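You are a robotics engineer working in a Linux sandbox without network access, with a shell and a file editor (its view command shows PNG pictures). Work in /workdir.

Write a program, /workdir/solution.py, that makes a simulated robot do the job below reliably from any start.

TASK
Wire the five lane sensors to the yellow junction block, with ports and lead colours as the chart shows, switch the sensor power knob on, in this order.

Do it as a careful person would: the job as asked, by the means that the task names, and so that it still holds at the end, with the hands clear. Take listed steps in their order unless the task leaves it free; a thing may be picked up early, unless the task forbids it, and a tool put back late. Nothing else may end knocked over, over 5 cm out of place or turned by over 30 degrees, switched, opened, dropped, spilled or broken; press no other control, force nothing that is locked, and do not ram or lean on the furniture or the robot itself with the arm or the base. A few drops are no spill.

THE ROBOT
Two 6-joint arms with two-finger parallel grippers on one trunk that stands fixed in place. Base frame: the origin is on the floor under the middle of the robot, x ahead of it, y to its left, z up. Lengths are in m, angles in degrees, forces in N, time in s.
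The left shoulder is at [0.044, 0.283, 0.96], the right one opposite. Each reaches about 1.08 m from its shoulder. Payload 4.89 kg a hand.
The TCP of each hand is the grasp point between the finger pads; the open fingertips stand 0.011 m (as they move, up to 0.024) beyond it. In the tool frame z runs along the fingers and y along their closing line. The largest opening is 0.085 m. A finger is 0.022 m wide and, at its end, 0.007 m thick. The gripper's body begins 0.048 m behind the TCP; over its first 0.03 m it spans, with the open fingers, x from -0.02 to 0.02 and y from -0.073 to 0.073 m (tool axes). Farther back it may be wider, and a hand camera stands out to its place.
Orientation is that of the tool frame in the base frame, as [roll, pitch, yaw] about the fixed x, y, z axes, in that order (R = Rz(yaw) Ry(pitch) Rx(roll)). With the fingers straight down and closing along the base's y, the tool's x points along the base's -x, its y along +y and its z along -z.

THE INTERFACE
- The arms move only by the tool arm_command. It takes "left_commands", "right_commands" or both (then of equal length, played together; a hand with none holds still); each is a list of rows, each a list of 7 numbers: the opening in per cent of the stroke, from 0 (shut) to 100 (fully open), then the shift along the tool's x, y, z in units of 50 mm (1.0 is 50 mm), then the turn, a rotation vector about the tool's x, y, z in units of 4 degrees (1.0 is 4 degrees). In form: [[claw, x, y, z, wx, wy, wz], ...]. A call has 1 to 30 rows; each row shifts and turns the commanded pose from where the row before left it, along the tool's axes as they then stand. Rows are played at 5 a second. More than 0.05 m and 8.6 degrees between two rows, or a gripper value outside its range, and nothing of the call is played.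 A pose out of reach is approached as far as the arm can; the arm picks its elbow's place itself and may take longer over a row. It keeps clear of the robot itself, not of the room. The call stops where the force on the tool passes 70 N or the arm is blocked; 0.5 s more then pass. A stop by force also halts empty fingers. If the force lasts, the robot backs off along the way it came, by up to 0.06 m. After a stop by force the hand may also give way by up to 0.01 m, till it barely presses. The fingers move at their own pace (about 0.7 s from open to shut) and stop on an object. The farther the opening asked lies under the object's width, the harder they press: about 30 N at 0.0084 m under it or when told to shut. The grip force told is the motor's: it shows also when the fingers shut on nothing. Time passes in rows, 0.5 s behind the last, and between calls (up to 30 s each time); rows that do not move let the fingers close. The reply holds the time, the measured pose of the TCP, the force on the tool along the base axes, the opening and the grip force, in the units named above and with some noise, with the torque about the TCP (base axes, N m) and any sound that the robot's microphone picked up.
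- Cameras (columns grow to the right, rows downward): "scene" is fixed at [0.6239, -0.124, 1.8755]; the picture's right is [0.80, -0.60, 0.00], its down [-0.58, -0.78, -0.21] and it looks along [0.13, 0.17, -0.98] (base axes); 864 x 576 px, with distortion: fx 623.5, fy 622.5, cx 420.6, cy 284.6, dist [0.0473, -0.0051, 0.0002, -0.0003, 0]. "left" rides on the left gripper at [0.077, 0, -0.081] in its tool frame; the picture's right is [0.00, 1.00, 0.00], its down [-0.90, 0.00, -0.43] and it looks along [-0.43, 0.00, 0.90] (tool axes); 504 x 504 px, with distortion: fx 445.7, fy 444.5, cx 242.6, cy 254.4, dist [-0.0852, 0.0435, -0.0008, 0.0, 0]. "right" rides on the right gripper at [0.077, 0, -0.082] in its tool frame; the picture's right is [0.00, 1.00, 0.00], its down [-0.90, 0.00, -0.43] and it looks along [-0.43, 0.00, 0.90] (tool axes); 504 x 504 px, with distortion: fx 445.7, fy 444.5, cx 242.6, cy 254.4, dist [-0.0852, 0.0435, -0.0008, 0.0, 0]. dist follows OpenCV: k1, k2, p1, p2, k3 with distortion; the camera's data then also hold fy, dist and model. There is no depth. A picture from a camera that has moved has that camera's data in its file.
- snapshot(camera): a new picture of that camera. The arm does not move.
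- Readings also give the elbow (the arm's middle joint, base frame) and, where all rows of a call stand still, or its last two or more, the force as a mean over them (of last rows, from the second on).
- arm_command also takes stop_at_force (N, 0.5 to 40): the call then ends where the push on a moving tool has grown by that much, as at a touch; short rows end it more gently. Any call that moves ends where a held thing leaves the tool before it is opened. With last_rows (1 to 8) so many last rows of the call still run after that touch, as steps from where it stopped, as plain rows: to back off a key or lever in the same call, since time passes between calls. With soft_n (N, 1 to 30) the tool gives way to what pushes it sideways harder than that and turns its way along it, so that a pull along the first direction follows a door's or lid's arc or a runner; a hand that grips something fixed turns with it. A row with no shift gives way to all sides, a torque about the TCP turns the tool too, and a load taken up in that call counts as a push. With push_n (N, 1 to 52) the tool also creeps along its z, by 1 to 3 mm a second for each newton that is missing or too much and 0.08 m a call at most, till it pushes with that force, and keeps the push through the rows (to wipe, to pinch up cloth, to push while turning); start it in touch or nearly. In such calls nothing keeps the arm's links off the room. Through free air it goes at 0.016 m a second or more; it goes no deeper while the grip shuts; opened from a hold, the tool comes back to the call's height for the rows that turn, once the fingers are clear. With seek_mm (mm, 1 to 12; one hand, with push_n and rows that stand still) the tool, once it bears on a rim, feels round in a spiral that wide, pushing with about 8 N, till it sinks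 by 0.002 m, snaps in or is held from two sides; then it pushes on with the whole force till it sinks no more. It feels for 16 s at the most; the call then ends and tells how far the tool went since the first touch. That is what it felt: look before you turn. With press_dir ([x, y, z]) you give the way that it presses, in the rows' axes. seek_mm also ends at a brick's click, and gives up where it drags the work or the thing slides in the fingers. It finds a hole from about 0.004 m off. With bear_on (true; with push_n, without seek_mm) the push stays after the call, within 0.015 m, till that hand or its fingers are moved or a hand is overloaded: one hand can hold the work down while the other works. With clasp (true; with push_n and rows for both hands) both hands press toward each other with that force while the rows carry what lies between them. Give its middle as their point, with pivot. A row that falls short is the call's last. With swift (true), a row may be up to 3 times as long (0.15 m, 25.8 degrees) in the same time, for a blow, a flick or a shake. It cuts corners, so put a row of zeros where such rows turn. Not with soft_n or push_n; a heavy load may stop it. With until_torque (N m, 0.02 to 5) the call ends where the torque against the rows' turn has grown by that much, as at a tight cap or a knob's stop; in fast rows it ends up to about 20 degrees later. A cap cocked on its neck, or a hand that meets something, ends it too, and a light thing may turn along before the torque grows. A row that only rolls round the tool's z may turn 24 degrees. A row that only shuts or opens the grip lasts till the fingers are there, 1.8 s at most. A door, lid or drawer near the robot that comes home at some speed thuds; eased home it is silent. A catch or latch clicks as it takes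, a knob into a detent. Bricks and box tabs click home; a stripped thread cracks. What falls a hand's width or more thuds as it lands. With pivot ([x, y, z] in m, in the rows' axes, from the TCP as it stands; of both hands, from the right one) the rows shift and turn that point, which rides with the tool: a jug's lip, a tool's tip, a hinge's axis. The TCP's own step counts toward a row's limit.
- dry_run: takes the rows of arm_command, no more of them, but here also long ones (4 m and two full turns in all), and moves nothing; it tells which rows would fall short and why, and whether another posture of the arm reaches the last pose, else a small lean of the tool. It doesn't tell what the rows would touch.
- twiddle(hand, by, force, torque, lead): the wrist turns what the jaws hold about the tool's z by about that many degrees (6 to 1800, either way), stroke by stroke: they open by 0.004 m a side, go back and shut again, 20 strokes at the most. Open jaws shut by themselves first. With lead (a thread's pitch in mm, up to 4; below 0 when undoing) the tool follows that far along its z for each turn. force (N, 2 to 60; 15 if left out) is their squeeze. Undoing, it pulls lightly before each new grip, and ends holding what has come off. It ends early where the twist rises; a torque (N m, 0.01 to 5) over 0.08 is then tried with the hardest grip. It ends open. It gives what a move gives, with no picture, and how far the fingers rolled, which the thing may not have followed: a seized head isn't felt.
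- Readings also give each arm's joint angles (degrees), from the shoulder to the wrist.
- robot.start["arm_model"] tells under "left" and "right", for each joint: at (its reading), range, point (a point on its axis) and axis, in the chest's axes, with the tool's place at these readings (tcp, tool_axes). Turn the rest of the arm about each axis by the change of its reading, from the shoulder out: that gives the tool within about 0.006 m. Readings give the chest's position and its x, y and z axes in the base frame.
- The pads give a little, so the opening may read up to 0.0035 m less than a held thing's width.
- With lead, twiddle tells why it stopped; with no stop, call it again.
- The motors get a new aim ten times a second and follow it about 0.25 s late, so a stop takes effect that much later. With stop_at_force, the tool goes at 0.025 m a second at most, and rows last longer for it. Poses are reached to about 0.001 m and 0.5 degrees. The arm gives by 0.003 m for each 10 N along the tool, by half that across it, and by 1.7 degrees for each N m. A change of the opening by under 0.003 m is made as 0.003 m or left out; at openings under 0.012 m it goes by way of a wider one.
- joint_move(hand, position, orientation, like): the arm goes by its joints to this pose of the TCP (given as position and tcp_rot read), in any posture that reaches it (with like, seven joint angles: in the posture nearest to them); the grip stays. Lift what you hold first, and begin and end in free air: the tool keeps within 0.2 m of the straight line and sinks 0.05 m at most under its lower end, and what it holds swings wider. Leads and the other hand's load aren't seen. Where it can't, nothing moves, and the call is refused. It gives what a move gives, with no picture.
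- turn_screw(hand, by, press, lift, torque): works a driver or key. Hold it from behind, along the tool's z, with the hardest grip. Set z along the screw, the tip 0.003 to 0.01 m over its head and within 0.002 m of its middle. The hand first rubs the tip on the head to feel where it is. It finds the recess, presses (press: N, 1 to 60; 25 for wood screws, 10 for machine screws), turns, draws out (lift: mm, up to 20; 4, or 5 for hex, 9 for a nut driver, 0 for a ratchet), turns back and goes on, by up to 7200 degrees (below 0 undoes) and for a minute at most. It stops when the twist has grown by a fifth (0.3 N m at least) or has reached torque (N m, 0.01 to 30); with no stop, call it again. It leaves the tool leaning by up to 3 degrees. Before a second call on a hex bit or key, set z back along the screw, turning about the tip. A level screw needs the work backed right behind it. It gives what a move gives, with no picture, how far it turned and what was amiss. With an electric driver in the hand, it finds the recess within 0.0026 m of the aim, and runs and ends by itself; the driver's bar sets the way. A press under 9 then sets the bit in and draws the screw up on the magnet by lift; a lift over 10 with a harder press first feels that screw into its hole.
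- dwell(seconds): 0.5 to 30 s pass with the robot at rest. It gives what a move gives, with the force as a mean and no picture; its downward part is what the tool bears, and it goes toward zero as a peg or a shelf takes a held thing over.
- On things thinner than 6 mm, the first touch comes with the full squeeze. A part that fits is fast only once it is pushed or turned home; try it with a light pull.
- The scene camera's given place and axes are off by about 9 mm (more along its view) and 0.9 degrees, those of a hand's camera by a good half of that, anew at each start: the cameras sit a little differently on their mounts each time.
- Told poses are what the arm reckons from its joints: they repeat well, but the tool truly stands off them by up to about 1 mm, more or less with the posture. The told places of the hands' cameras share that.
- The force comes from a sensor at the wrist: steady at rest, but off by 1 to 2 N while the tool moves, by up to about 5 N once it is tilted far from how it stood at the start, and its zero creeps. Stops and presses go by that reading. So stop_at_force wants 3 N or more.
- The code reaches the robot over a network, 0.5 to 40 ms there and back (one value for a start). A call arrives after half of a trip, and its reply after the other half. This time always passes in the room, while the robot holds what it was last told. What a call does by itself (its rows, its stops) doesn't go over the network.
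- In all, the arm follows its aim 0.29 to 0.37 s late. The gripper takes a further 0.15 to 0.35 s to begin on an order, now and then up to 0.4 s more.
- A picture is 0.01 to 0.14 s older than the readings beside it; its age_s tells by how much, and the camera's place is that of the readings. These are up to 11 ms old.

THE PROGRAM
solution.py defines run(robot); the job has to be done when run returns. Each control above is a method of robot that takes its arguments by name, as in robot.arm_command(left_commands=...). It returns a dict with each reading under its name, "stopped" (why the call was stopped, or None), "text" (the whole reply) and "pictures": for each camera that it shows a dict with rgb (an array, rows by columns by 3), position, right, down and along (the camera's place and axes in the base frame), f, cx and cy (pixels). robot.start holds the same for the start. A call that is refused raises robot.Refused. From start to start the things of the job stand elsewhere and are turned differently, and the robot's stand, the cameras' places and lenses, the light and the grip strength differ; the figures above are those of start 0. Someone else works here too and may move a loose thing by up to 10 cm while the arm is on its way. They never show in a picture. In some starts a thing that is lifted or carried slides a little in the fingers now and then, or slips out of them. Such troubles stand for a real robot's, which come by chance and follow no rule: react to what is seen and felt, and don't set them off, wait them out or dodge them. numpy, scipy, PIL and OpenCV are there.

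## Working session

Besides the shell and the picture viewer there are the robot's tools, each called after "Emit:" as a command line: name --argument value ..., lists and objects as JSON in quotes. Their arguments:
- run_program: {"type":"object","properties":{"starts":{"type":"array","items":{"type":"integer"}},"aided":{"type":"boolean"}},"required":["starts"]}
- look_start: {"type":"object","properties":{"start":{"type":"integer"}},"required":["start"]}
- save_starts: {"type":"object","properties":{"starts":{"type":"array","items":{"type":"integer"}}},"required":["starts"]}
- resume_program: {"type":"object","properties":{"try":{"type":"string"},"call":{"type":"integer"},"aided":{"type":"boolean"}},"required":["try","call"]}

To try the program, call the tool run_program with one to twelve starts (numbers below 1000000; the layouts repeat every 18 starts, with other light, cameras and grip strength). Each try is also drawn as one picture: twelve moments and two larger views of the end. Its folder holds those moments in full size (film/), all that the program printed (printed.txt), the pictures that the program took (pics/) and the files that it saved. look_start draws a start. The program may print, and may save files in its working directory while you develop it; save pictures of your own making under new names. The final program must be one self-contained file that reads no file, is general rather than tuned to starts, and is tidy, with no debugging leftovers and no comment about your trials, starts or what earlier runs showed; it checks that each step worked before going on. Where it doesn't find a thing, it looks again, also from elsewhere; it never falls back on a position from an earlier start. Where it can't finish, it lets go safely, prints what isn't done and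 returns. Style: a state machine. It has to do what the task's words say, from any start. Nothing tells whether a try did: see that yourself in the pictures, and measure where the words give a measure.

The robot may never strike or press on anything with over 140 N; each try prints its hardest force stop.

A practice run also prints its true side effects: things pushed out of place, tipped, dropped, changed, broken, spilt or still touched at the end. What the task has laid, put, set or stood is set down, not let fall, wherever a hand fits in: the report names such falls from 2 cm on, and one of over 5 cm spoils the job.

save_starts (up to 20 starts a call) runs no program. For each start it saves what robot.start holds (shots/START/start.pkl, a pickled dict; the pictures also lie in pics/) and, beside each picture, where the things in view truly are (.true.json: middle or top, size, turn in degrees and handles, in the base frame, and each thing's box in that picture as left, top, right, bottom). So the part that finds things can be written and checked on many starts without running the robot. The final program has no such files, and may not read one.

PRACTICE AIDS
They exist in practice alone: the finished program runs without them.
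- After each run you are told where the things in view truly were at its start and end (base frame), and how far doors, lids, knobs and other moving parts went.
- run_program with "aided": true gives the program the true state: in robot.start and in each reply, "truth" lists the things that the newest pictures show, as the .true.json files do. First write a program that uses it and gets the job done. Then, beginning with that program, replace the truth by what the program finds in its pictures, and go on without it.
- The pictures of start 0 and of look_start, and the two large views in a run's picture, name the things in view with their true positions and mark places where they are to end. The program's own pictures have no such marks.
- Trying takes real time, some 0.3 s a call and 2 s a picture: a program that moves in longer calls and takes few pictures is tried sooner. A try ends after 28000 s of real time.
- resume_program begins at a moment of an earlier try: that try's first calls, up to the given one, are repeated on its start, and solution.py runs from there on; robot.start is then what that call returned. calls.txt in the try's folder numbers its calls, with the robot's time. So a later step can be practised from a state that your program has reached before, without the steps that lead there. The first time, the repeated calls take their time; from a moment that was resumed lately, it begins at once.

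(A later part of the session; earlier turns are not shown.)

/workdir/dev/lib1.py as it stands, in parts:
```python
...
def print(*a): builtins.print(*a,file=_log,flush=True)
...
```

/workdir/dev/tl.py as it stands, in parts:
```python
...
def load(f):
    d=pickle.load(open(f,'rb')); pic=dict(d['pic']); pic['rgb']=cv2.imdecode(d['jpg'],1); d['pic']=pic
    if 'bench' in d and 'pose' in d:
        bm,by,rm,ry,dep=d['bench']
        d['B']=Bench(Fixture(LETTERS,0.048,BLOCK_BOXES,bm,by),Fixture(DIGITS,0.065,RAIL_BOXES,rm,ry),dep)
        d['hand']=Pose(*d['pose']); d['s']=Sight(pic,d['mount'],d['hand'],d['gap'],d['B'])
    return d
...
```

View /workdir/runs/023_start2021/film.png

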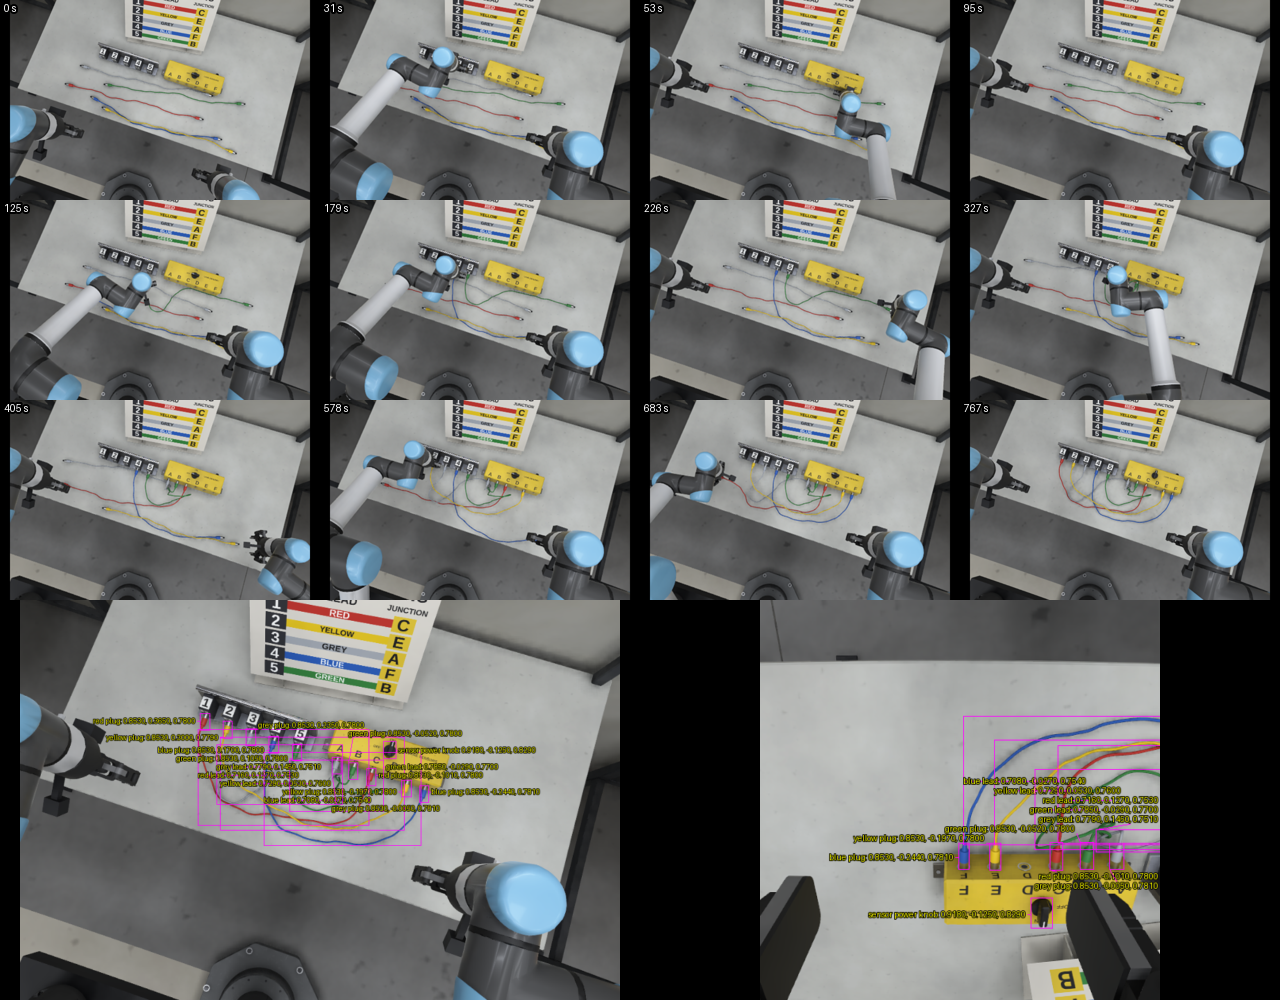

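```bash
cd /workdir && cat > dev/fseq2.py <<'E'
import glob,json,re,sys,cv2,numpy as np
tiles=[]
for d in sorted(glob.glob('runs/02[34]_*')):
    calls=[l.split() for l in open(d+'/calls.txt') if re.match(r'\d+ ',l)]
    snaps=[i for i,c in enumerate(calls) if c[3]=='snapshot']
    js=sorted(glob.glob(d+'/pics/*.json'))[-len(snaps):]
    J=[json.load(open(f)) for f in js]
    for k in range(14,len(snaps)-1):
        h,h2=J[k]['position'][2]-0.74,J[k+1]['position'][2]-0.74
        n=snaps[k+1]-snaps[k]-1
        if h<0.19 and h2>0.45:
            T=[float(calls[i][1]) for i in range(snaps[k],snaps[k+1])]
            print(d[5:],js[k].split('/')[-1],'call',calls[snaps[k]][0],'roll',round(np.degrees(np.arcsin(J[k]['right'][2]))),'n',n,np.diff(T).round(1))
E
python dev/fseq2.py; grep -l "left the\|leaves\|slip" runs/01[89]_*/log.txt runs/021_*/log.txt | wc -l;  grep -h "left the\|leaves\|slip" runs/01[89]_*/log.txt runs/021_*/log.txt | cut -c1-200 | head -5; grep -h -A4 "== DRAW_CLEAR" runs/021_start100[38]/log.txt | cut -c1-100
```

```text
023_start2011 290_right.json call 248 roll 0 n 8 [1.6 2.5 1.3 1.6 6.3 1.8 1.9 4. ]
023_start2014 256_right.json call 215 roll 0 n 8 [1.5 2.5 1.6 1.9 2.1 1.9 1.9 4.9]
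023_start2017 138_right.json call 111 roll 0 n 6 [1.5 2.7 1.1 1.4 1.8 5.1]
023_start2017 229_right.json call 192 roll 0 n 8 [1.5 2.4 1.2 2.  2.4 1.8 1.8 4.3]
023_start2019 184_left.json call 151 roll 0 n 8 [1.6 2.5 1.5 1.8 3.2 2.1 1.9 4.2]
023_start2019 275_right.json call 234 roll 38 n 1 [5.2]
023_start2019 283_right.json call 241 roll 38 n 9 [5.8 2.5 1.3 2.1 1.6 4.6 1.9 1.9 3.1]
023_start2020 264_right.json call 223 roll 0 n 8 [1.5 2.4 1.3 1.8 1.7 2.1 1.8 4.3]
023_start2021 127_right.json call 101 roll 0 n 8 [1.5 2.5 1.2 2.1 2.8 1.9 1.9 4.4]
023_start2021 222_right.json call 184 roll 0 n 8 [1.5 2.5 1.2 1.9 2.8 1.9 1.9 3.8]
024_start2022 125_left.json call 100 roll 0 n 8 [1.6 2.5 1.3 1.9 2.1 2.1 1.9 4.5]
024_start2022 166_left.json call 136 roll 0 n 8 [1.6 2.5 1.3 1.9 2.6 1.9 1.9 4.7]
024_start2025 037_left.json call 31 roll 0 n 8 [1.6 2.4 1.3 1.9 4.3 1.6 1.9 4.1]
024_start2026 248_right.json call 210 roll 0 n 8 [1.6 2.5 1.3 2.  2.7 1.9 1.9 5.7]
5
107     ! right   ([ 800.  -429.8  774.1] y-86 l8 r-0) F [0.5, 0.4, 0.1] gap 0.0 None stopped in row 10 (right hand): the held thing left the tool; the commanded pose is now the measured one
465     ! left   ([605.4 350.1 777.2] y85 l8 r-0) F [-0.3, -0.1, -0.5] gap 0.0 None stopped in row 9 (left hand): the held thing left the tool; the commanded pose is now the measured one
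541     ! right   ([ 618.6 -188.1  773.3] y-92 l8 r-0) F [1.3, -0.4, 0.3] gap 0.0 None stopped in row 8 (right hand): the held thing left the tool; the commanded pose is now the measured one
247     ! right   ([ 777.9 -374.3  789.1] y-103 l8 r0) F [0.2, 0.2, -0.3] gap 0.0 None stopped in row 15 (right hand): the held thing left the tool; the commanded pose is now the measured one
332     ! right   ([ 678.4 -398.1  763.3] y-109 l8 r0) F [0.6, 0.3, -0.4] gap 0.0 None stopped in row 6 (right hand): the held thing left the tool; the commanded pose is now the measured one
41 == DRAW_CLEAR green B h1 call 29
41   shoulder plan 0.1 ([ 841.1 -158.   748.3] y7 l0 r-0)
50   descend True [-0.2 -0.2  0.4] [0.5, 0.4, 0.4]
53     grip 0.0235 gap 0.032 f 26.2 [0.5, 0.1, 2.7]
53   clearing ([ 840.9 -158.3  749.4] y7 l0 r-0) -> ([ 740.9 -198.3  749.4] y7 l0 r-0)
--
181 == DRAW_CLEAR red C h1 call 88
181   shoulder plan 0.4 ([ 680.3 -294.8  748.2] y1 l6 r-0)
190   descend True [-0.4 -0.6  0.3] [0.2, 1.2, 1.4]
194     grip 0.0235 gap 0.032 f 26.3 [0.5, 1.2, 3.6]
194   clearing ([ 680.  -295.3  749.5] y1 l6 r-0) -> ([ 640.  -295.3  749.5] y1 l6 r-0)
--
43 == DRAW_CLEAR grey A h1 call 29
43   shoulder plan 0.0 ([ 844.3 -202.7  748.6] y4 l0 r0)
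52   descend True [0.  0.3 0.4] [0.0, -0.1, 0.7]
56     grip 0.0235 gap 0.032 f 36.4 [-0.1, -0.2, 2.9]
56   clearing ([ 844.5 -202.5  750.4] y4 l-0 r-0) -> ([ 784.5 -242.5  750.4] y4 l-0 r-0)
```

```bash
cd /workdir && cp solution.py dev/final_e326.py && cat > solution.py <<'E'
def run(robot):
    s = robot.start
    print({k: s.get(k) for k in ("clock", "stopped", "heard", "left_position", "left_finger_gap", "left_wrist_force", "right_position", "right_finger_gap", "right_wrist_force")})
E
grep -c "held thing left" runs/01[89]_*/log.txt runs/021_*/log.txt | grep -v ":0"; python dev/seq.py 018 | grep -o "pc " | wc -l; python dev/seq.py 019 | grep -o "pc " | wc -l
```

```text
runs/018_start105/log.txt:1
runs/019_start114/log.txt:2
runs/019_start116/log.txt:2
runs/019_start125/log.txt:1
runs/019_start127/log.txt:1
0
0
```

Emit:
resume_program --try "024_start2025" --call 36

```text
start 2025: the program ran to its end; ended at 56 s after 0 calls; force stops 0; side effects: none; picture: runs/025_start2025/film.png
truly, at the start (base frame, m): yellow lead middle [0.725, -0.122, 0.744]; yellow plug middle [0.711, 0.214, 0.748], turned 10.0 degrees; yellow plug middle [0.674, -0.459, 0.747], turned 162.0 degrees; red lead middle [0.611, -0.004, 0.743]; red plug middle [0.618, 0.351, 0.747], turned 2.0 degrees; red plug middle [0.604, -0.358, 0.747], turned 1.0 degrees; blue lead middle [0.677, 0.034, 0.743]; blue plug middle [0.66, 0.376, 0.747], turned 13.0 degrees; blue plug middle [0.699, -0.307, 0.752], turned 112.0 degrees; green lead middle [0.798, -0.081, 0.744]; green plug middle [0.748, 0.255, 0.747], turned -9.0 degrees; green plug middle [0.847, -0.423, 0.747], turned -172.0 degrees; grey lead middle [0.807, -0.018, 0.743]; grey plug middle [0.812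, 0.31, 0.747], turned 43.0 degrees; grey plug middle [0.801, -0.336, 0.747], turned -156.0 degrees; sensor power knob middle [0.918, -0.175, 0.829], turned to 0.0 degrees (shut 0.0, open 90.0)
truly, at the end (base frame, m): yellow lead middle [0.721, -0.122, 0.743]; yellow plug middle [0.709, 0.217, 0.748], turned 136.0 degrees; yellow plug middle [0.674, -0.459, 0.748], turned 9.0 degrees; red lead middle [0.611, -0.004, 0.743]; red plug middle [0.618, 0.351, 0.747], turned 2.0 degrees; red plug middle [0.604, -0.358, 0.747], turned 1.0 degrees; blue lead middle [0.677, 0.034, 0.743]; blue plug middle [0.66, 0.376, 0.747], turned 13.0 degrees; blue plug middle [0.699, -0.307, 0.752], turned 111.0 degrees; green lead middle [0.802, -0.096, 0.745]; green plug middle [0.746, 0.237, 0.748], turned -19.0 degrees; green plug middle [0.852, -0.438, 0.748], turned -2.0 degrees; grey lead middle [0.812, -0.019, 0.743]; grey plug middle [0.813, 0.312, 0.748], turned 173.0 degrees; grey plug middle [0.802, -0.345, 0.748], turned -174.0 degrees; sensor power knob middle [0.918, -0.175, 0.829], turned to 0.0 degrees (shut 0.0, open 90.0)
truly, parts that move: sensor power knob turns from 0 (shut) to 90 (open) degrees: 0 at the start, 0 to 0 on the way, 0 at the end
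{'clock': 56.5, 'stopped': 'stopped in row 19 (left hand): the held thing left the tool; the commanded pose is now the measured one', 'heard': None, 'left_position': [0.7528, 0.2095, 0.8154], 'left_finger_gap': 0.0, 'left_wrist_force': [0.0, -0.8, 0.5], 'right_position': [0.6203, -0.3142, 1.1563], 'right_finger_gap': 0.0852, 'right_wrist_force': [-0.8, -0.4, 0.4]}
```

Emit:
resume_program --try "024_start2022" --call 105

```text
start 2022: the program ran to its end; ended at 221 s after 0 calls; force stops 0; side effects: none; picture: runs/026_start2022/film.png
truly, at the start (base frame, m): yellow lead middle [0.731, 0.003, 0.743]; yellow plug middle [0.763, 0.342, 0.747], turned -13.0 degrees; yellow plug middle [0.733, -0.34, 0.747], turned 10.0 degrees; red lead middle [0.616, 0.003, 0.743]; red plug middle [0.605, 0.357, 0.747], turned 5.0 degrees; red plug middle [0.628, -0.352, 0.747], turned 4.0 degrees; blue lead middle [0.706, 0.112, 0.743]; blue plug middle [0.714, 0.454, 0.747], turned 7.0 degrees; blue plug middle [0.701, -0.231, 0.747], turned 4.0 degrees; green lead middle [0.829, 0.129, 0.743]; green plug middle [0.838, 0.484, 0.747], turned 171.0 degrees; green plug middle [0.823, -0.225, 0.747], turned 167.0 degrees; grey lead middle [0.784, 0.152, 0.743]; grey plug middle [0.782, 0.494, 0.747], turned 176.0 degrees; grey plug middle [0.787, -0.191, 0.747], turned 177.0 degrees; sensor power knob middle [0.918, -0.075, 0.829], turned to 0.0 degrees (shut 0.0, open 90.0)
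truly, at the end (base frame, m): yellow lead middle [0.714, 0.004, 0.743]; yellow plug middle [0.761, 0.335, 0.748], turned -15.0 degrees; yellow plug middle [0.733, -0.335, 0.748], turned 8.0 degrees; red lead middle [0.609, 0.003, 0.743]; red plug middle [0.605, 0.357, 0.748], turned 156.0 degrees; red plug middle [0.628, -0.352, 0.747], turned 39.0 degrees; blue lead middle [0.69, 0.112, 0.743]; blue plug middle [0.723, 0.453, 0.748], turned 166.0 degrees; blue plug middle [0.7, -0.229, 0.748], turned 22.0 degrees; green lead middle [0.714, 0.128, 0.752]; green plug middle [0.853, 0.155, 0.78], turned -43.0 degrees; green plug middle [0.853, -0.003, 0.78], turned 93.0 degrees; grey lead middle [0.76, 0.272, 0.746]; grey plug middle [0.77, 0.602, 0.748], turned -172.0 degrees; grey plug middle [0.853, 0.045, 0.78], turned -103.0 degrees; sensor power knob middle [0.918, -0.075, 0.829], turned to 0.0 degrees (shut 0.0, open 90.0)
truly, parts that move: sensor power knob turns from 0 (shut) to 90 (open) degrees: 0 at the start, 0 to 0 on the way, 0 at the end
{'clock': 220.8, 'stopped': 'stopped in row 9 (left hand): the held thing left the tool; the commanded pose is now the measured one', 'heard': None, 'left_position': [0.715, 0.4484, 0.801], 'left_finger_gap': 0.0, 'left_wrist_force': [-0.2, 0.2, 0.8], 'right_position': [0.62, -0.2149, 1.1532], 'right_finger_gap': 0.0848, 'right_wrist_force': [0.6, 0.3, -1.1]}
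```

Emit:
resume_program --try "023_start2021" --call 106

```text
start 2021: the program ran to its end; ended at 222 s after 0 calls; force stops 0; side effects: none; picture: runs/027_start2021/film.png
truly, at the start (base frame, m): yellow lead middle [0.615, -0.084, 0.745]; yellow plug middle [0.614, 0.258, 0.747], turned -8.0 degrees; yellow plug middle [0.615, -0.426, 0.747], turned 177.0 degrees; red lead middle [0.699, 0.136, 0.743]; red plug middle [0.675, 0.49, 0.747], turned 7.0 degrees; red plug middle [0.724, -0.217, 0.747], turned 7.0 degrees; blue lead middle [0.615, 0.0, 0.743]; blue plug middle [0.648, 0.336, 0.747], turned -6.0 degrees; blue plug middle [0.654, -0.338, 0.747], turned 17.0 degrees; green lead middle [0.802, -0.056, 0.743]; green plug middle [0.742, 0.294, 0.747], turned 180.0 degrees; green plug middle [0.869, -0.403, 0.747], turned -170.0 degrees; grey lead middle [0.822, 0.11, 0.743]; grey plug middle [0.796, 0.452, 0.747], turned 177.0 degrees; grey plug middle [0.862, -0.229, 0.747], turned 178.0 degrees; sensor power knob middle [0.918, -0.125, 0.829], turned to 0.0 degrees (shut 0.0, open 90.0)
truly, at the end (base frame, m): yellow lead middle [0.629, -0.087, 0.746]; yellow plug middle [0.617, 0.255, 0.748], turned 6.0 degrees; yellow plug middle [0.658, -0.428, 0.748], turned -168.0 degrees; red lead middle [0.699, 0.136, 0.743]; red plug middle [0.675, 0.49, 0.748], turned 149.0 degrees; red plug middle [0.724, -0.217, 0.748], turned 19.0 degrees; blue lead middle [0.656, -0.033, 0.749]; blue plug middle [0.853, 0.17, 0.78], turned -85.0 degrees; blue plug middle [0.663, -0.348, 0.748], turned -164.0 degrees; green lead middle [0.813, -0.125, 0.747]; green plug middle [0.853, 0.105, 0.78], turned -62.0 degrees; green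 plug middle [0.854, -0.456, 0.748], turned 164.0 degrees; grey lead middle [0.801, 0.093, 0.744]; grey plug middle [0.798, 0.435, 0.748], turned -175.0 degrees; grey plug middle [0.782, -0.249, 0.748], turned -5.0 degrees; sensor power knob middle [0.918, -0.125, 0.829], turned to 0.0 degrees (shut 0.0, open 90.0)
truly, parts that move: sensor power knob turns from 0 (shut) to 90 (open) degrees: 0 at the start, 0 to 0 on the way, 0 at the end
{'clock': 222.3, 'stopped': 'stopped in row 13 (right hand): the held thing left the tool; the commanded pose is now the measured one', 'heard': None, 'left_position': [0.6191, 0.3637, 1.1523], 'left_finger_gap': 0.0848, 'left_wrist_force': [-0.4, -0.1, -0.5], 'right_position': [0.8335, -0.4483, 0.793], 'right_finger_gap': 0.0, 'right_wrist_force': [-0.4, 0.1, 0.2]}
```

Emit:
resume_program --try "023_start2017" --call 114

```text
start 2017: the program ran to its end; ended at 240 s after 0 calls; force stops 0; side effects: none; picture: runs/028_start2017/film.png
truly, at the start (base frame, m): yellow lead middle [0.678, 0.239, 0.744]; yellow plug middle [0.711, 0.578, 0.747], turned -2.0 degrees; yellow plug middle [0.629, -0.098, 0.747], turned 174.0 degrees; red lead middle [0.664, 0.03, 0.745]; red plug middle [0.653, 0.36, 0.747], turned -16.0 degrees; red plug middle [0.731, -0.306, 0.747], turned 177.0 degrees; blue lead middle [0.67, 0.112, 0.746]; blue plug middle [0.687, 0.445, 0.747], turned 19.0 degrees; blue plug middle [0.631, -0.227, 0.747], turned 176.0 degrees; green lead middle [0.738, 0.049, 0.743]; green plug middle [0.807, 0.395, 0.747], turned 160.0 degrees; green plug middle [0.68, -0.296, 0.747], turned 178.0 degrees; grey lead middle [0.845, 0.222, 0.743]; grey plug middle [0.862, 0.56, 0.747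], turned -14.0 degrees; grey plug middle [0.843, -0.119, 0.747], turned 177.0 degrees; sensor power knob middle [0.918, -0.025, 0.829], turned to 0.0 degrees (shut 0.0, open 90.0)
truly, at the end (base frame, m): yellow lead middle [0.658, 0.24, 0.745]; yellow plug middle [0.709, 0.579, 0.748], turned -2.0 degrees; yellow plug middle [0.622, -0.097, 0.748], turned -178.0 degrees; red lead middle [0.651, 0.016, 0.744]; red plug middle [0.658, 0.356, 0.748], turned 6.0 degrees; blue lead middle [0.675, 0.065, 0.749]; blue plug middle [0.853, 0.27, 0.78], turned -90.0 degrees; blue plug middle [0.637, -0.237, 0.748], turned -175.0 degrees; green lead middle [0.699, 0.077, 0.755]; green plug middle [0.853, 0.205, 0.78], turned -82.0 degrees; green plug middle [0.853, 0.047, 0.78], turned -90.0 degrees; grey lead middle [0.845, 0.185, 0.743]; grey plug middle [0.858, 0.528, 0.748], turned 167.0 degrees; grey plug middle [0.817, -0.155, 0.748], turned -9.0 degrees; sensor power knob middle [0.918, -0.025, 0.829], turned to 0.0 degrees (shut 0.0, open 90.0); wiring chart middle [1.144, 0.06, 0.903], turned -89.0 degrees
truly, parts that move: sensor power knob turns from 0 (shut) to 90 (open) degrees: 0 at the start, 0 to 0 on the way, 0 at the end
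{'clock': 239.8, 'stopped': "stopped in row 3 (right hand): the force on the tool changed by as much as was asked; the commanded pose now lies on the row's line, as far along as the tool got", 'heard': None, 'left_position': [0.6192, 0.4651, 1.1542], 'left_finger_gap': 0.0853, 'left_wrist_force': [-0.6, -0.3, 0.6], 'right_position': [0.8179, -0.1523, 0.7757], 'right_finger_gap': 0.0215, 'right_wrist_force': [-1.4, 0.4, 0.0]}
```

```bash
cd /workdir && cp dev/final_e326.py solution.py && md5sum solution.py dev/sol.py runs/024_start2027/solution.py
```

```text
e326f161b67c57280c216008ecccdfa7  solution.py
e326f161b67c57280c216008ecccdfa7  dev/sol.py
e326f161b67c57280c216008ecccdfa7  runs/024_start2027/solution.py
```

Emit:
run_program --starts '[31337,48210,65003,77777,120451,250009,333340,471113,590002,684217,803456,999983]'

```text
start 31337: the program ran to its end; ended at 846 s after 363 calls; force stops 0; side effects: none; picture: runs/029_start31337/film.png
truly, at the start (base frame, m): yellow lead middle [0.744, 0.003, 0.744]; yellow plug middle [0.831, 0.325, 0.747], turned -33.0 degrees; yellow plug middle [0.701, -0.333, 0.747], turned 16.0 degrees; red lead middle [0.641, 0.055, 0.743]; red plug middle [0.646, 0.41, 0.747], turned 3.0 degrees; red plug middle [0.637, -0.299, 0.747], turned 2.0 degrees; blue lead middle [0.822, 0.222, 0.743]; blue plug middle [0.808, 0.564, 0.747], turned -178.0 degrees; blue plug middle [0.842, -0.119, 0.747], turned 5.0 degrees; green lead middle [0.793, 0.145, 0.743]; green plug middle [0.748, 0.493, 0.747], turned -178.0 degrees; green plug middle [0.841, -0.204, 0.747], turned -178.0 degrees; grey lead middle [0.787, 0.134, 0.744]; grey plug middle [0.798, 0.476, 0.747], turned -2.0 degrees; grey plug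 middle [0.779, -0.208, 0.747], turned 176.0 degrees; sensor power knob middle [0.918, -0.075, 0.829], turned to 0.0 degrees (shut 0.0, open 90.0)
truly, at the end (base frame, m): yellow lead middle [0.76, 0.08, 0.761]; yellow plug middle [0.853, 0.35, 0.779], turned 78.0 degrees; yellow plug middle [0.853, -0.147, 0.78], turned -72.0 degrees; red lead middle [0.709, 0.178, 0.753]; red plug middle [0.853, 0.415, 0.78], turned -58.0 degrees; red plug middle [0.853, -0.051, 0.78], turned 89.0 degrees; blue lead middle [0.791, 0.038, 0.756]; blue plug middle [0.853, 0.221, 0.78], turned -93.0 degrees; blue plug middle [0.853, -0.195, 0.78], turned -90.0 degrees; green lead middle [0.767, 0.048, 0.756]; green plug middle [0.853, 0.155, 0.78], turned -88.0 degrees; green plug middle [0.853, -0.003, 0.78], turned -93.0 degrees; grey lead middle [0.805, 0.204, 0.769]; grey plug middle [0.853, 0.285, 0.78], turned 90.0 degrees; grey plug middle [0.853, 0.045, 0.781], turned -79.0 degrees; sensor power knob middle [0.918, -0.075, 0.829], turned to 90.0 degrees (shut 0.0, open 90.0)
truly, parts that move: sensor power knob turns from 0 (shut) to 90 (open) degrees: 0 at the start, 0 to 90 on the way, 90 at the end
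All five sensors are wired and the power is on.

start 48210: the program ran to its end; ended at 629 s after 293 calls; force stops 0; side effects: none; picture: runs/029_start48210/film.png
truly, at the start (base frame, m): yellow lead middle [0.731, 0.003, 0.743]; yellow plug middle [0.763, 0.342, 0.747], turned -13.0 degrees; yellow plug middle [0.733, -0.34, 0.747], turned 10.0 degrees; red lead middle [0.616, 0.003, 0.743]; red plug middle [0.605, 0.357, 0.747], turned 5.0 degrees; red plug middle [0.628, -0.352, 0.747], turned 4.0 degrees; blue lead middle [0.706, 0.112, 0.743]; blue plug middle [0.714, 0.454, 0.747], turned 7.0 degrees; blue plug middle [0.701, -0.231, 0.747], turned 4.0 degrees; green lead middle [0.829, 0.129, 0.743]; green plug middle [0.838, 0.484, 0.747], turned 171.0 degrees; green plug middle [0.823, -0.225, 0.747], turned 167.0 degrees; grey lead middle [0.784, 0.152, 0.743]; grey plug middle [0.782, 0.494, 0.747], turned 176.0 degrees; grey plug middle [0.787, -0.191, 0.747], turned 177.0 degrees; sensor power knob middle [0.918, -0.075, 0.829], turned to 0.0 degrees (shut 0.0, open 90.0)
truly, at the end (base frame, m): yellow lead middle [0.753, 0.1, 0.754]; yellow plug middle [0.853, 0.35, 0.78], turned 12.0 degrees; yellow plug middle [0.853, -0.147, 0.78], turned 92.0 degrees; red lead middle [0.708, 0.185, 0.756]; red plug middle [0.853, 0.415, 0.78], turned -80.0 degrees; red plug middle [0.853, -0.051, 0.78], turned -91.0 degrees; blue lead middle [0.708, 0.024, 0.753]; blue plug middle [0.853, 0.22, 0.78], turned 71.0 degrees; blue plug middle [0.853, -0.195, 0.78], turned -94.0 degrees; green lead middle [0.728, 0.146, 0.754]; green plug middle [0.853, 0.155, 0.78], turned 76.0 degrees; green plug middle [0.853, -0.003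, 0.78], turned 93.0 degrees; grey lead middle [0.774, 0.16, 0.754]; grey plug middle [0.853, 0.285, 0.78], turned 90.0 degrees; grey plug middle [0.853, 0.045, 0.78], turned -90.0 degrees; sensor power knob middle [0.918, -0.075, 0.829], turned to 90.0 degrees (shut 0.0, open 90.0)
truly, parts that move: sensor power knob turns from 0 (shut) to 90 (open) degrees: 0 at the start, 0 to 90 on the way, 90 at the end
All five sensors are wired and the power is on.

start 65003: the program ran to its end; ended at 620 s after 289 calls; force stops 0; side effects: none; picture: runs/029_start65003/film.png
truly, at the start (base frame, m): yellow lead middle [0.615, -0.084, 0.745]; yellow plug middle [0.614, 0.258, 0.747], turned -8.0 degrees; yellow plug middle [0.615, -0.426, 0.747], turned 177.0 degrees; red lead middle [0.699, 0.136, 0.743]; red plug middle [0.675, 0.49, 0.747], turned 7.0 degrees; red plug middle [0.724, -0.217, 0.747], turned 7.0 degrees; blue lead middle [0.615, 0.0, 0.743]; blue plug middle [0.648, 0.336, 0.747], turned -6.0 degrees; blue plug middle [0.654, -0.338, 0.747], turned 17.0 degrees; green lead middle [0.802, -0.056, 0.743]; green plug middle [0.742, 0.294, 0.747], turned 180.0 degrees; green plug middle [0.869, -0.403, 0.747], turned -170.0 degrees; grey lead middle [0.822, 0.11, 0.743]; grey plug middle [0.796, 0.452, 0.747], turned 177.0 degrees; grey plug middle [0.862, -0.229, 0.747], turned 178.0 degrees; sensor power knob middle [0.918, -0.125, 0.829], turned to 0.0 degrees (shut 0.0, open 90.0)
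truly, at the end (base frame, m): yellow lead middle [0.728, 0.053, 0.763]; yellow plug middle [0.853, 0.3, 0.78], turned 92.0 degrees; yellow plug middle [0.853, -0.197, 0.78], turned -92.0 degrees; red lead middle [0.721, 0.143, 0.752]; red plug middle [0.853, 0.365, 0.78], turned -57.0 degrees; red plug middle [0.853, -0.101, 0.78], turned 97.0 degrees; blue lead middle [0.707, -0.028, 0.756]; blue plug middle [0.853, 0.17, 0.78], turned 30.0 degrees; blue plug middle [0.853, -0.245, 0.78], turned -89.0 degrees; green lead middle [0.688, 0.022, 0.753]; green plug middle [0.853, 0.105, 0.78], turned 59.0 degrees; green plug middle [0.853, -0.053, 0.78], turned -96.0 degrees; grey lead middle [0.703, 0.053, 0.753]; grey plug middle [0.853, 0.235, 0.78], turned 95.0 degrees; grey plug middle [0.853, -0.005, 0.78], turned 90.0 degrees; sensor power knob middle [0.918, -0.125, 0.829], turned to 90.0 degrees (shut 0.0, open 90.0)
truly, parts that move: sensor power knob turns from 0 (shut) to 90 (open) degrees: 0 at the start, 0 to 90 on the way, 90 at the end
All five sensors are wired and the power is on.

start 77777: the program ran to its end; ended at 677 s after 305 calls; force stops 0; side effects: none; picture: runs/029_start77777/film.png
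truly, at the start (base frame, m): yellow lead middle [0.744, 0.003, 0.744]; yellow plug middle [0.831, 0.325, 0.747], turned -33.0 degrees; yellow plug middle [0.701, -0.333, 0.747], turned 16.0 degrees; red lead middle [0.641, 0.055, 0.743]; red plug middle [0.646, 0.41, 0.747], turned 3.0 degrees; red plug middle [0.637, -0.299, 0.747], turned 2.0 degrees; blue lead middle [0.822, 0.222, 0.743]; blue plug middle [0.808, 0.564, 0.747], turned -178.0 degrees; blue plug middle [0.842, -0.119, 0.747], turned 5.0 degrees; green lead middle [0.793, 0.145, 0.743]; green plug middle [0.748, 0.493, 0.747], turned -178.0 degrees; green plug middle [0.841, -0.204, 0.747], turned -178.0 degrees; grey lead middle [0.787, 0.134, 0.744]; grey plug middle [0.798, 0.476, 0.747], turned -2.0 degrees; grey plug middle [0.779, -0.208, 0.747], turned 176.0 degrees; sensor power knob middle [0.918, -0.075, 0.829], turned to 0.0 degrees (shut 0.0, open 90.0)
truly, at the end (base frame, m): yellow lead middle [0.761, 0.075, 0.753]; yellow plug middle [0.853, 0.35, 0.78], turned 94.0 degrees; yellow plug middle [0.853, -0.147, 0.781], turned 9.0 degrees; red lead middle [0.71, 0.178, 0.754]; red plug middle [0.853, 0.415, 0.78], turned -71.0 degrees; red plug middle [0.853, -0.051, 0.78], turned 63.0 degrees; blue lead middle [0.804, 0.069, 0.757]; blue plug middle [0.853, 0.22, 0.78], turned -87.0 degrees; blue plug middle [0.853, -0.195, 0.781], turned 108.0 degrees; green lead middle [0.787, 0.101, 0.753]; green plug middle [0.853, 0.155, 0.779], turned 71.0 degrees; green plug middle [0.853, -0.003, 0.781], turned -62.0 degrees; grey lead middle [0.771, 0.152, 0.758]; grey plug middle [0.853, 0.285, 0.78], turned -92.0 degrees; grey plug middle [0.853, 0.045, 0.78], turned -90.0 degrees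; sensor power knob middle [0.918, -0.075, 0.829], turned to 90.0 degrees (shut 0.0, open 90.0)
truly, parts that move: sensor power knob turns from 0 (shut) to 90 (open) degrees: 0 at the start, 0 to 90 on the way, 90 at the end
All five sensors are wired and the power is on.

start 120451: the program ran to its end; ended at 709 s after 309 calls; force stops 0; side effects: none; picture: runs/029_start120451/film.png
truly, at the start (base frame, m): yellow lead middle [0.617, 0.122, 0.743]; yellow plug middle [0.623, 0.465, 0.747], turned 4.0 degrees; yellow plug middle [0.611, -0.22, 0.747], turned 3.0 degrees; red lead middle [0.674, 0.06, 0.743]; red plug middle [0.669, 0.415, 0.747], turned 5.0 degrees; red plug middle [0.681, -0.294, 0.747], turned 4.0 degrees; blue lead middle [0.736, 0.24, 0.743]; blue plug middle [0.798, 0.575, 0.747], turned 173.0 degrees; blue plug middle [0.693, -0.099, 0.747], turned -10.0 degrees; green lead middle [0.794, 0.191, 0.744]; green plug middle [0.745, 0.536, 0.747], turned 176.0 degrees; green plug middle [0.842, -0.157, 0.747], turned 8.0 degrees; grey lead middle [0.796, 0.145, 0.746]; grey plug middle [0.822, 0.487, 0.747], turned 179.0 degrees; grey plug middle [0.781, -0.198, 0.747], turned -3.0 degrees; sensor power knob middle [0.918, -0.025, 0.829], turned to 0.0 degrees (shut 0.0, open 90.0)
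truly, at the end (base frame, m): yellow lead middle [0.73, 0.149, 0.757]; yellow plug middle [0.853, 0.4, 0.78], turned -91.0 degrees; yellow plug middle [0.853, -0.097, 0.78], turned 103.0 degrees; red lead middle [0.71, 0.231, 0.755]; red plug middle [0.853, 0.465, 0.78], turned 76.0 degrees; red plug middle [0.853, -0.001, 0.781], turned -39.0 degrees; blue lead middle [0.721, 0.091, 0.752]; blue plug middle [0.853, 0.27, 0.78], turned 23.0 degrees; blue plug middle [0.853, -0.145, 0.78], turned 100.0 degrees; green lead middle [0.822, 0.122, 0.758]; green plug middle [0.853, 0.205, 0.78], turned -89.0 degrees; green plug middle [0.853, 0.047, 0.78], turned -89.0 degrees; grey lead middle [0.778, 0.235, 0.761]; grey plug middle [0.853, 0.335, 0.78], turned -90.0 degrees; grey plug middle [0.853, 0.095, 0.78], turned 89.0 degrees; sensor power knob middle [0.918, -0.025, 0.829], turned to 90.0 degrees (shut 0.0, open 90.0)
truly, parts that move: sensor power knob turns from 0 (shut) to 90 (open) degrees: 0 at the start, 0 to 90 on the way, 90 at the end
All five sensors are wired and the power is on.

start 250009: the program ran to its end; ended at 861 s after 354 calls; force stops 0; side effects: none; picture: runs/029_start250009/film.png
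truly, at the start (base frame, m): yellow lead middle [0.651, -0.063, 0.743]; yellow plug middle [0.64, 0.279, 0.747], turned 51.0 degrees; yellow plug middle [0.676, -0.404, 0.747], turned 5.0 degrees; red lead middle [0.756, 0.115, 0.744]; red plug middle [0.705, 0.466, 0.747], turned 16.0 degrees; red plug middle [0.832, -0.229, 0.748], turned -137.0 degrees; blue lead middle [0.708, 0.032, 0.743]; blue plug middle [0.708, 0.371, 0.747], turned 76.0 degrees; blue plug middle [0.762, -0.303, 0.747], turned 35.0 degrees; green lead middle [0.816, 0.008, 0.743]; green plug middle [0.816, 0.363, 0.747], turned 170.0 degrees; green plug middle [0.818, -0.346, 0.747], turned 171.0 degrees; grey lead middle [0.779, -0.028, 0.743]; grey plug middle [0.779, 0.314, 0.747], turned 174.0 degrees; grey plug middle [0.785, -0.37, 0.747], turned 168.0 degrees; sensor power knob middle [0.918, -0.125, 0.829], turned to 0.0 degrees (shut 0.0, open 90.0)
truly, at the end (base frame, m): yellow lead middle [0.728, 0.048, 0.76]; yellow plug middle [0.853, 0.3, 0.78], turned -59.0 degrees; yellow plug middle [0.853, -0.197, 0.78], turned -92.0 degrees; red lead middle [0.715, 0.134, 0.753]; red plug middle [0.853, 0.365, 0.78], turned -87.0 degrees; red plug middle [0.853, -0.101, 0.78], turned 91.0 degrees; blue lead middle [0.707, -0.042, 0.755]; blue plug middle [0.853, 0.17, 0.78], turned -89.0 degrees; blue plug middle [0.853, -0.245, 0.78], turned -94.0 degrees; green lead middle [0.743, 0.111, 0.752]; green plug middle [0.853, 0.105, 0.78], turned -90.0 degrees; green plug middle [0.853, -0.053, 0.78], turned 95.0 degrees; grey lead middle [0.708, 0.067, 0.753]; grey plug middle [0.853, 0.235, 0.78], turned -79.0 degrees; grey plug middle [0.853, -0.005, 0.78], turned -106.0 degrees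; sensor power knob middle [0.918, -0.125, 0.829], turned to 90.0 degrees (shut 0.0, open 90.0)
truly, parts that move: sensor power knob turns from 0 (shut) to 90 (open) degrees: 0 at the start, 0 to 90 on the way, 90 at the end
All five sensors are wired and the power is on.

start 333340: the program ran to its end; ended at 632 s after 289 calls; force stops 0; side effects: none; picture: runs/029_start333340/film.png
truly, at the start (base frame, m): yellow lead middle [0.616, 0.122, 0.743]; yellow plug middle [0.616, 0.465, 0.747], turned 5.0 degrees; yellow plug middle [0.617, -0.22, 0.747], turned 4.0 degrees; red lead middle [0.656, 0.103, 0.743]; red plug middle [0.648, 0.458, 0.747], turned 5.0 degrees; red plug middle [0.665, -0.251, 0.747], turned 4.0 degrees; blue lead middle [0.688, -0.005, 0.743]; blue plug middle [0.689, 0.338, 0.747], turned 11.0 degrees; blue plug middle [0.689, -0.347, 0.747], turned 4.0 degrees; green lead middle [0.807, 0.032, 0.743]; green plug middle [0.818, 0.387, 0.747], turned 171.0 degrees; green plug middle [0.798, -0.322, 0.747], turned 167.0 degrees; grey lead middle [0.752, -0.007, 0.743]; grey plug middle [0.78, 0.335, 0.747], turned 170.0 degrees; grey plug middle [0.726, -0.348, 0.747], turned 172.0 degrees; sensor power knob middle [0.918, -0.075, 0.829], turned to 0.0 degrees (shut 0.0, open 90.0)
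truly, at the end (base frame, m): yellow lead middle [0.724, 0.102, 0.759]; yellow plug middle [0.853, 0.35, 0.78], turned -80.0 degrees; yellow plug middle [0.853, -0.147, 0.78], turned -89.0 degrees; red lead middle [0.712, 0.175, 0.756]; red plug middle [0.853, 0.415, 0.78], turned 64.0 degrees; red plug middle [0.853, -0.051, 0.78], turned 88.0 degrees; blue lead middle [0.713, 0.007, 0.753]; blue plug middle [0.853, 0.22, 0.78], turned 116.0 degrees; blue plug middle [0.853, -0.195, 0.78], turned -92.0 degrees; green lead middle [0.763, 0.125, 0.759]; green plug middle [0.853, 0.155, 0.78], turned 89.0 degrees; green plug middle [0.853, -0.003, 0.78], turned 97.0 degrees; grey lead middle [0.714, 0.094, 0.754]; grey plug middle [0.853, 0.285, 0.78], turned -68.0 degrees; grey plug middle [0.853, 0.045, 0.78], turned -96.0 degrees; sensor power knob middle [0.918, -0.075, 0.829], turned to 90.0 degrees (shut 0.0, open 90.0)
truly, parts that move: sensor power knob turns from 0 (shut) to 90 (open) degrees: 0 at the start, 0 to 90 on the way, 90 at the end
All five sensors are wired and the power is on.

start 471113: the program ran to its end; ended at 671 s after 315 calls; force stops 0; side effects: none; picture: runs/029_start471113/film.png
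truly, at the start (base frame, m): yellow lead middle [0.744, 0.003, 0.744]; yellow plug middle [0.831, 0.325, 0.747], turned -33.0 degrees; yellow plug middle [0.701, -0.333, 0.747], turned 16.0 degrees; red lead middle [0.641, 0.055, 0.743]; red plug middle [0.646, 0.41, 0.747], turned 3.0 degrees; red plug middle [0.637, -0.299, 0.747], turned 2.0 degrees; blue lead middle [0.822, 0.222, 0.743]; blue plug middle [0.808, 0.564, 0.747], turned -178.0 degrees; blue plug middle [0.842, -0.119, 0.747], turned 5.0 degrees; green lead middle [0.793, 0.145, 0.743]; green plug middle [0.748, 0.493, 0.747], turned -178.0 degrees; green plug middle [0.841, -0.204, 0.747], turned -178.0 degrees; grey lead middle [0.787, 0.134, 0.744]; grey plug middle [0.798, 0.476, 0.747], turned -2.0 degrees; grey plug middle [0.779, -0.208, 0.747], turned 176.0 degrees; sensor power knob middle [0.918, -0.075, 0.829], turned to 0.0 degrees (shut 0.0, open 90.0)
truly, at the end (base frame, m): yellow lead middle [0.721, 0.056, 0.75]; yellow plug middle [0.852, 0.321, 0.747], turned -35.0 degrees; yellow plug middle [0.853, -0.147, 0.78], turned 92.0 degrees; red lead middle [0.709, 0.175, 0.756]; red plug middle [0.853, 0.415, 0.78], turned -89.0 degrees; red plug middle [0.853, -0.051, 0.78], turned 94.0 degrees; blue lead middle [0.72, 0.034, 0.755]; blue plug middle [0.853, 0.22, 0.78], turned -66.0 degrees; blue plug middle [0.853, -0.195, 0.78], turned -90.0 degrees; green lead middle [0.8, 0.097, 0.755]; green plug middle [0.853, 0.155, 0.78], turned 36.0 degrees; green plug middle [0.853, -0.003, 0.78], turned -90.0 degrees; grey lead middle [0.76, 0.117, 0.751]; grey plug middle [0.853, 0.285, 0.78], turned 90.0 degrees; grey plug middle [0.853, 0.045, 0.78], turned -99.0 degrees;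 sensor power knob middle [0.918, -0.075, 0.829], turned to 0.0 degrees (shut 0.0, open 90.0)
truly, parts that move: sensor power knob turns from 0 (shut) to 90 (open) degrees: 0 at the start, 0 to 0 on the way, 0 at the end
Stopped: the yellow lead at sensor 2 didn't succeed.
Not done: the yellow lead at sensor 2.
Not done: the power is not on.

start 590002: the program ran to its end; ended at 611 s after 287 calls; force stops 0; side effects: none; picture: runs/029_start590002/film.png
truly, at the start (base frame, m): yellow lead middle [0.616, 0.122, 0.743]; yellow plug middle [0.616, 0.465, 0.747], turned 5.0 degrees; yellow plug middle [0.617, -0.22, 0.747], turned 4.0 degrees; red lead middle [0.656, 0.103, 0.743]; red plug middle [0.648, 0.458, 0.747], turned 5.0 degrees; red plug middle [0.665, -0.251, 0.747], turned 4.0 degrees; blue lead middle [0.688, -0.005, 0.743]; blue plug middle [0.689, 0.338, 0.747], turned 11.0 degrees; blue plug middle [0.689, -0.347, 0.747], turned 4.0 degrees; green lead middle [0.807, 0.032, 0.743]; green plug middle [0.818, 0.387, 0.747], turned 171.0 degrees; green plug middle [0.798, -0.322, 0.747], turned 167.0 degrees; grey lead middle [0.752, -0.007, 0.743]; grey plug middle [0.78, 0.335, 0.747], turned 170.0 degrees; grey plug middle [0.726, -0.348, 0.747], turned 172.0 degrees; sensor power knob middle [0.918, -0.075, 0.829], turned to 0.0 degrees (shut 0.0, open 90.0)
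truly, at the end (base frame, m): yellow lead middle [0.725, 0.102, 0.759]; yellow plug middle [0.853, 0.35, 0.78], turned -83.0 degrees; yellow plug middle [0.853, -0.147, 0.78], turned -90.0 degrees; red lead middle [0.711, 0.178, 0.755]; red plug middle [0.853, 0.415, 0.78], turned -83.0 degrees; red plug middle [0.853, -0.051, 0.78], turned -83.0 degrees; blue lead middle [0.715, 0.003, 0.753]; blue plug middle [0.853, 0.22, 0.78], turned -75.0 degrees; blue plug middle [0.853, -0.195, 0.78], turned -103.0 degrees; green lead middle [0.755, 0.124, 0.758]; green plug middle [0.853, 0.155, 0.78], turned 81.0 degrees; green plug middle [0.853, -0.003, 0.78], turned -100.0 degrees; grey lead middle [0.724, 0.173, 0.753]; grey plug middle [0.853, 0.285, 0.78], turned 54.0 degrees; grey plug middle [0.853, 0.045, 0.78], turned -162.0 degrees; sensor power knob middle [0.918, -0.075, 0.829], turned to 90.0 degrees (shut 0.0, open 90.0)
truly, parts that move: sensor power knob turns from 0 (shut) to 90 (open) degrees: 0 at the start, 0 to 90 on the way, 90 at the end
All five sensors are wired and the power is on.

start 684217: the program ran to its end; ended at 739 s after 328 calls; force stops 0; side effects: none; picture: runs/029_start684217/film.png
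truly, at the start (base frame, m): yellow lead middle [0.678, 0.239, 0.744]; yellow plug middle [0.711, 0.578, 0.747], turned -2.0 degrees; yellow plug middle [0.629, -0.098, 0.747], turned 174.0 degrees; red lead middle [0.664, 0.03, 0.745]; red plug middle [0.653, 0.36, 0.747], turned -16.0 degrees; red plug middle [0.731, -0.306, 0.747], turned 177.0 degrees; blue lead middle [0.67, 0.112, 0.746]; blue plug middle [0.687, 0.445, 0.747], turned 19.0 degrees; blue plug middle [0.631, -0.227, 0.747], turned 176.0 degrees; green lead middle [0.738, 0.049, 0.743]; green plug middle [0.807, 0.395, 0.747], turned 160.0 degrees; green plug middle [0.68, -0.296, 0.747], turned 178.0 degrees; grey lead middle [0.845, 0.222, 0.743]; grey plug middle [0.862, 0.56, 0.747], turned -14.0 degrees; grey plug middle [0.843, -0.119, 0.747], turned 177.0 degrees; sensor power knob middle [0.918, -0.025, 0.829], turned to 0.0 degrees (shut 0.0, open 90.0)
truly, at the end (base frame, m): yellow lead middle [0.724, 0.155, 0.759]; yellow plug middle [0.853, 0.4, 0.78], turned -86.0 degrees; yellow plug middle [0.853, -0.097, 0.78], turned 103.0 degrees; red lead middle [0.757, 0.225, 0.757]; red plug middle [0.853, 0.465, 0.78], turned -88.0 degrees; red plug middle [0.853, -0.001, 0.78], turned 99.0 degrees; blue lead middle [0.714, 0.058, 0.756]; blue plug middle [0.853, 0.27, 0.78], turned -92.0 degrees; blue plug middle [0.853, -0.145, 0.78], turned -89.0 degrees; green lead middle [0.774, 0.101, 0.751]; green plug middle [0.853, 0.205, 0.78], turned 75.0 degrees; green plug middle [0.853, 0.047, 0.78], turned -91.0 degrees; grey lead middle [0.712, 0.238, 0.752]; grey plug middle [0.853, 0.335, 0.78], turned 91.0 degrees; grey plug middle [0.853, 0.095, 0.78], turned -91.0 degrees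; sensor power knob middle [0.918, -0.025, 0.829], turned to 90.0 degrees (shut 0.0, open 90.0)
truly, parts that move: sensor power knob turns from 0 (shut) to 90 (open) degrees: 0 at the start, 0 to 90 on the way, 90 at the end
All five sensors are wired and the power is on.

start 803456: the program ran to its end; ended at 893 s after 410 calls; force stops 0; side effects: none; picture: runs/029_start803456/film.png
truly, at the start (base frame, m): yellow lead middle [0.611, 0.015, 0.743]; yellow plug middle [0.625, 0.357, 0.747], turned 3.0 degrees; yellow plug middle [0.597, -0.328, 0.747], turned 2.0 degrees; red lead middle [0.72, -0.079, 0.743]; red plug middle [0.67, 0.261, 0.748], turned -6.0 degrees; red plug middle [0.774, -0.421, 0.748], turned 4.0 degrees; blue lead middle [0.804, 0.095, 0.743]; blue plug middle [0.8, 0.429, 0.748], turned 31.0 degrees; blue plug middle [0.816, -0.243, 0.748], turned 38.0 degrees; green lead middle [0.715, -0.014, 0.743]; green plug middle [0.748, 0.338, 0.747], turned 166.0 degrees; green plug middle [0.681, -0.367, 0.747], turned 120.0 degrees; grey lead middle [0.791, -0.012, 0.744]; grey plug middle [0.819, 0.329, 0.748], turned 171.0 degrees; grey plug middle [0.788, -0.355, 0.748], turned 6.0 degrees; sensor power knob middle [0.918, -0.175, 0.829], turned to 0.0 degrees (shut 0.0, open 90.0)
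truly, at the end (base frame, m): yellow lead middle [0.731, 0.004, 0.755]; yellow plug middle [0.853, 0.25, 0.779], turned -76.0 degrees; yellow plug middle [0.853, -0.247, 0.78], turned -112.0 degrees; red lead middle [0.729, 0.053, 0.753]; red plug middle [0.853, 0.315, 0.78], turned -90.0 degrees; red plug middle [0.853, -0.151, 0.78], turned 104.0 degrees; blue lead middle [0.744, -0.045, 0.753]; blue plug middle [0.853, 0.12, 0.78], turned 79.0 degrees; blue plug middle [0.853, -0.295, 0.78], turned -92.0 degrees; green lead middle [0.746, 0.083, 0.761]; green plug middle [0.853, 0.055, 0.78], turned 86.0 degrees; green plug middle [0.853, -0.103, 0.779], turned 108.0 degrees; grey lead middle [0.79, 0.02, 0.757]; grey plug middle [0.853, 0.185, 0.78], turned 87.0 degrees; grey plug middle [0.853, -0.055, 0.78], turned 92.0 degrees; sensor power knob middle [0.918, -0.175, 0.829], turned to 90.0 degrees (shut 0.0, open 90.0)
truly, parts that move: sensor power knob turns from 0 (shut) to 90 (open) degrees: 0 at the start, 0 to 90 on the way, 90 at the end
All five sensors are wired and the power is on.

start 999983: the program ran to its end; ended at 638 s after 293 calls; force stops 0; side effects: none; picture: runs/029_start999983/film.png
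truly, at the start (base frame, m): yellow lead middle [0.618, -0.008, 0.743]; yellow plug middle [0.627, 0.335, 0.747], turned 2.0 degrees; yellow plug middle [0.608, -0.351, 0.747], turned 8.0 degrees; red lead middle [0.745, 0.134, 0.743]; red plug middle [0.77, 0.488, 0.747], turned -1.0 degrees; red plug middle [0.721, -0.219, 0.747], turned -1.0 degrees; blue lead middle [0.69, 0.108, 0.743]; blue plug middle [0.698, 0.45, 0.747], turned 4.0 degrees; blue plug middle [0.684, -0.235, 0.747], turned 10.0 degrees; green lead middle [0.654, -0.05, 0.743]; green plug middle [0.641, 0.303, 0.747], turned 179.0 degrees; green plug middle [0.648, -0.404, 0.747], turned -2.0 degrees; grey lead middle [0.765, -0.039, 0.743]; grey plug middle [0.795, 0.302, 0.747], turned 169.0 degrees; grey plug middle [0.737, -0.38, 0.747], turned 171.0 degrees; sensor power knob middle [0.918, -0.125, 0.829], turned to 0.0 degrees (shut 0.0, open 90.0)
truly, at the end (base frame, m): yellow lead middle [0.731, 0.047, 0.762]; yellow plug middle [0.853, 0.3, 0.78], turned 70.0 degrees; yellow plug middle [0.853, -0.197, 0.78], turned -90.0 degrees; red lead middle [0.715, 0.125, 0.752]; red plug middle [0.853, 0.365, 0.78], turned -89.0 degrees; red plug middle [0.853, -0.101, 0.78], turned 97.0 degrees; blue lead middle [0.711, -0.021, 0.755]; blue plug middle [0.853, 0.17, 0.78], turned 81.0 degrees; blue plug middle [0.853, -0.245, 0.78], turned 83.0 degrees; green lead middle [0.676, 0.023, 0.754]; green plug middle [0.853, 0.105, 0.78], turned 80.0 degrees; green plug middle [0.853, -0.053, 0.78], turned 120.0 degrees; grey lead middle [0.702, 0.08, 0.754]; grey plug middle [0.853, 0.235, 0.78], turned -86.0 degrees; grey plug middle [0.853, -0.005, 0.78], turned -100.0 degrees; sensor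 power knob middle [0.918, -0.125, 0.829], turned to 90.0 degrees (shut 0.0, open 90.0)
truly, parts that move: sensor power knob turns from 0 (shut) to 90 (open) degrees: 0 at the start, 0 to 90 on the way, 90 at the end
All five sensors are wired and the power is on.
```

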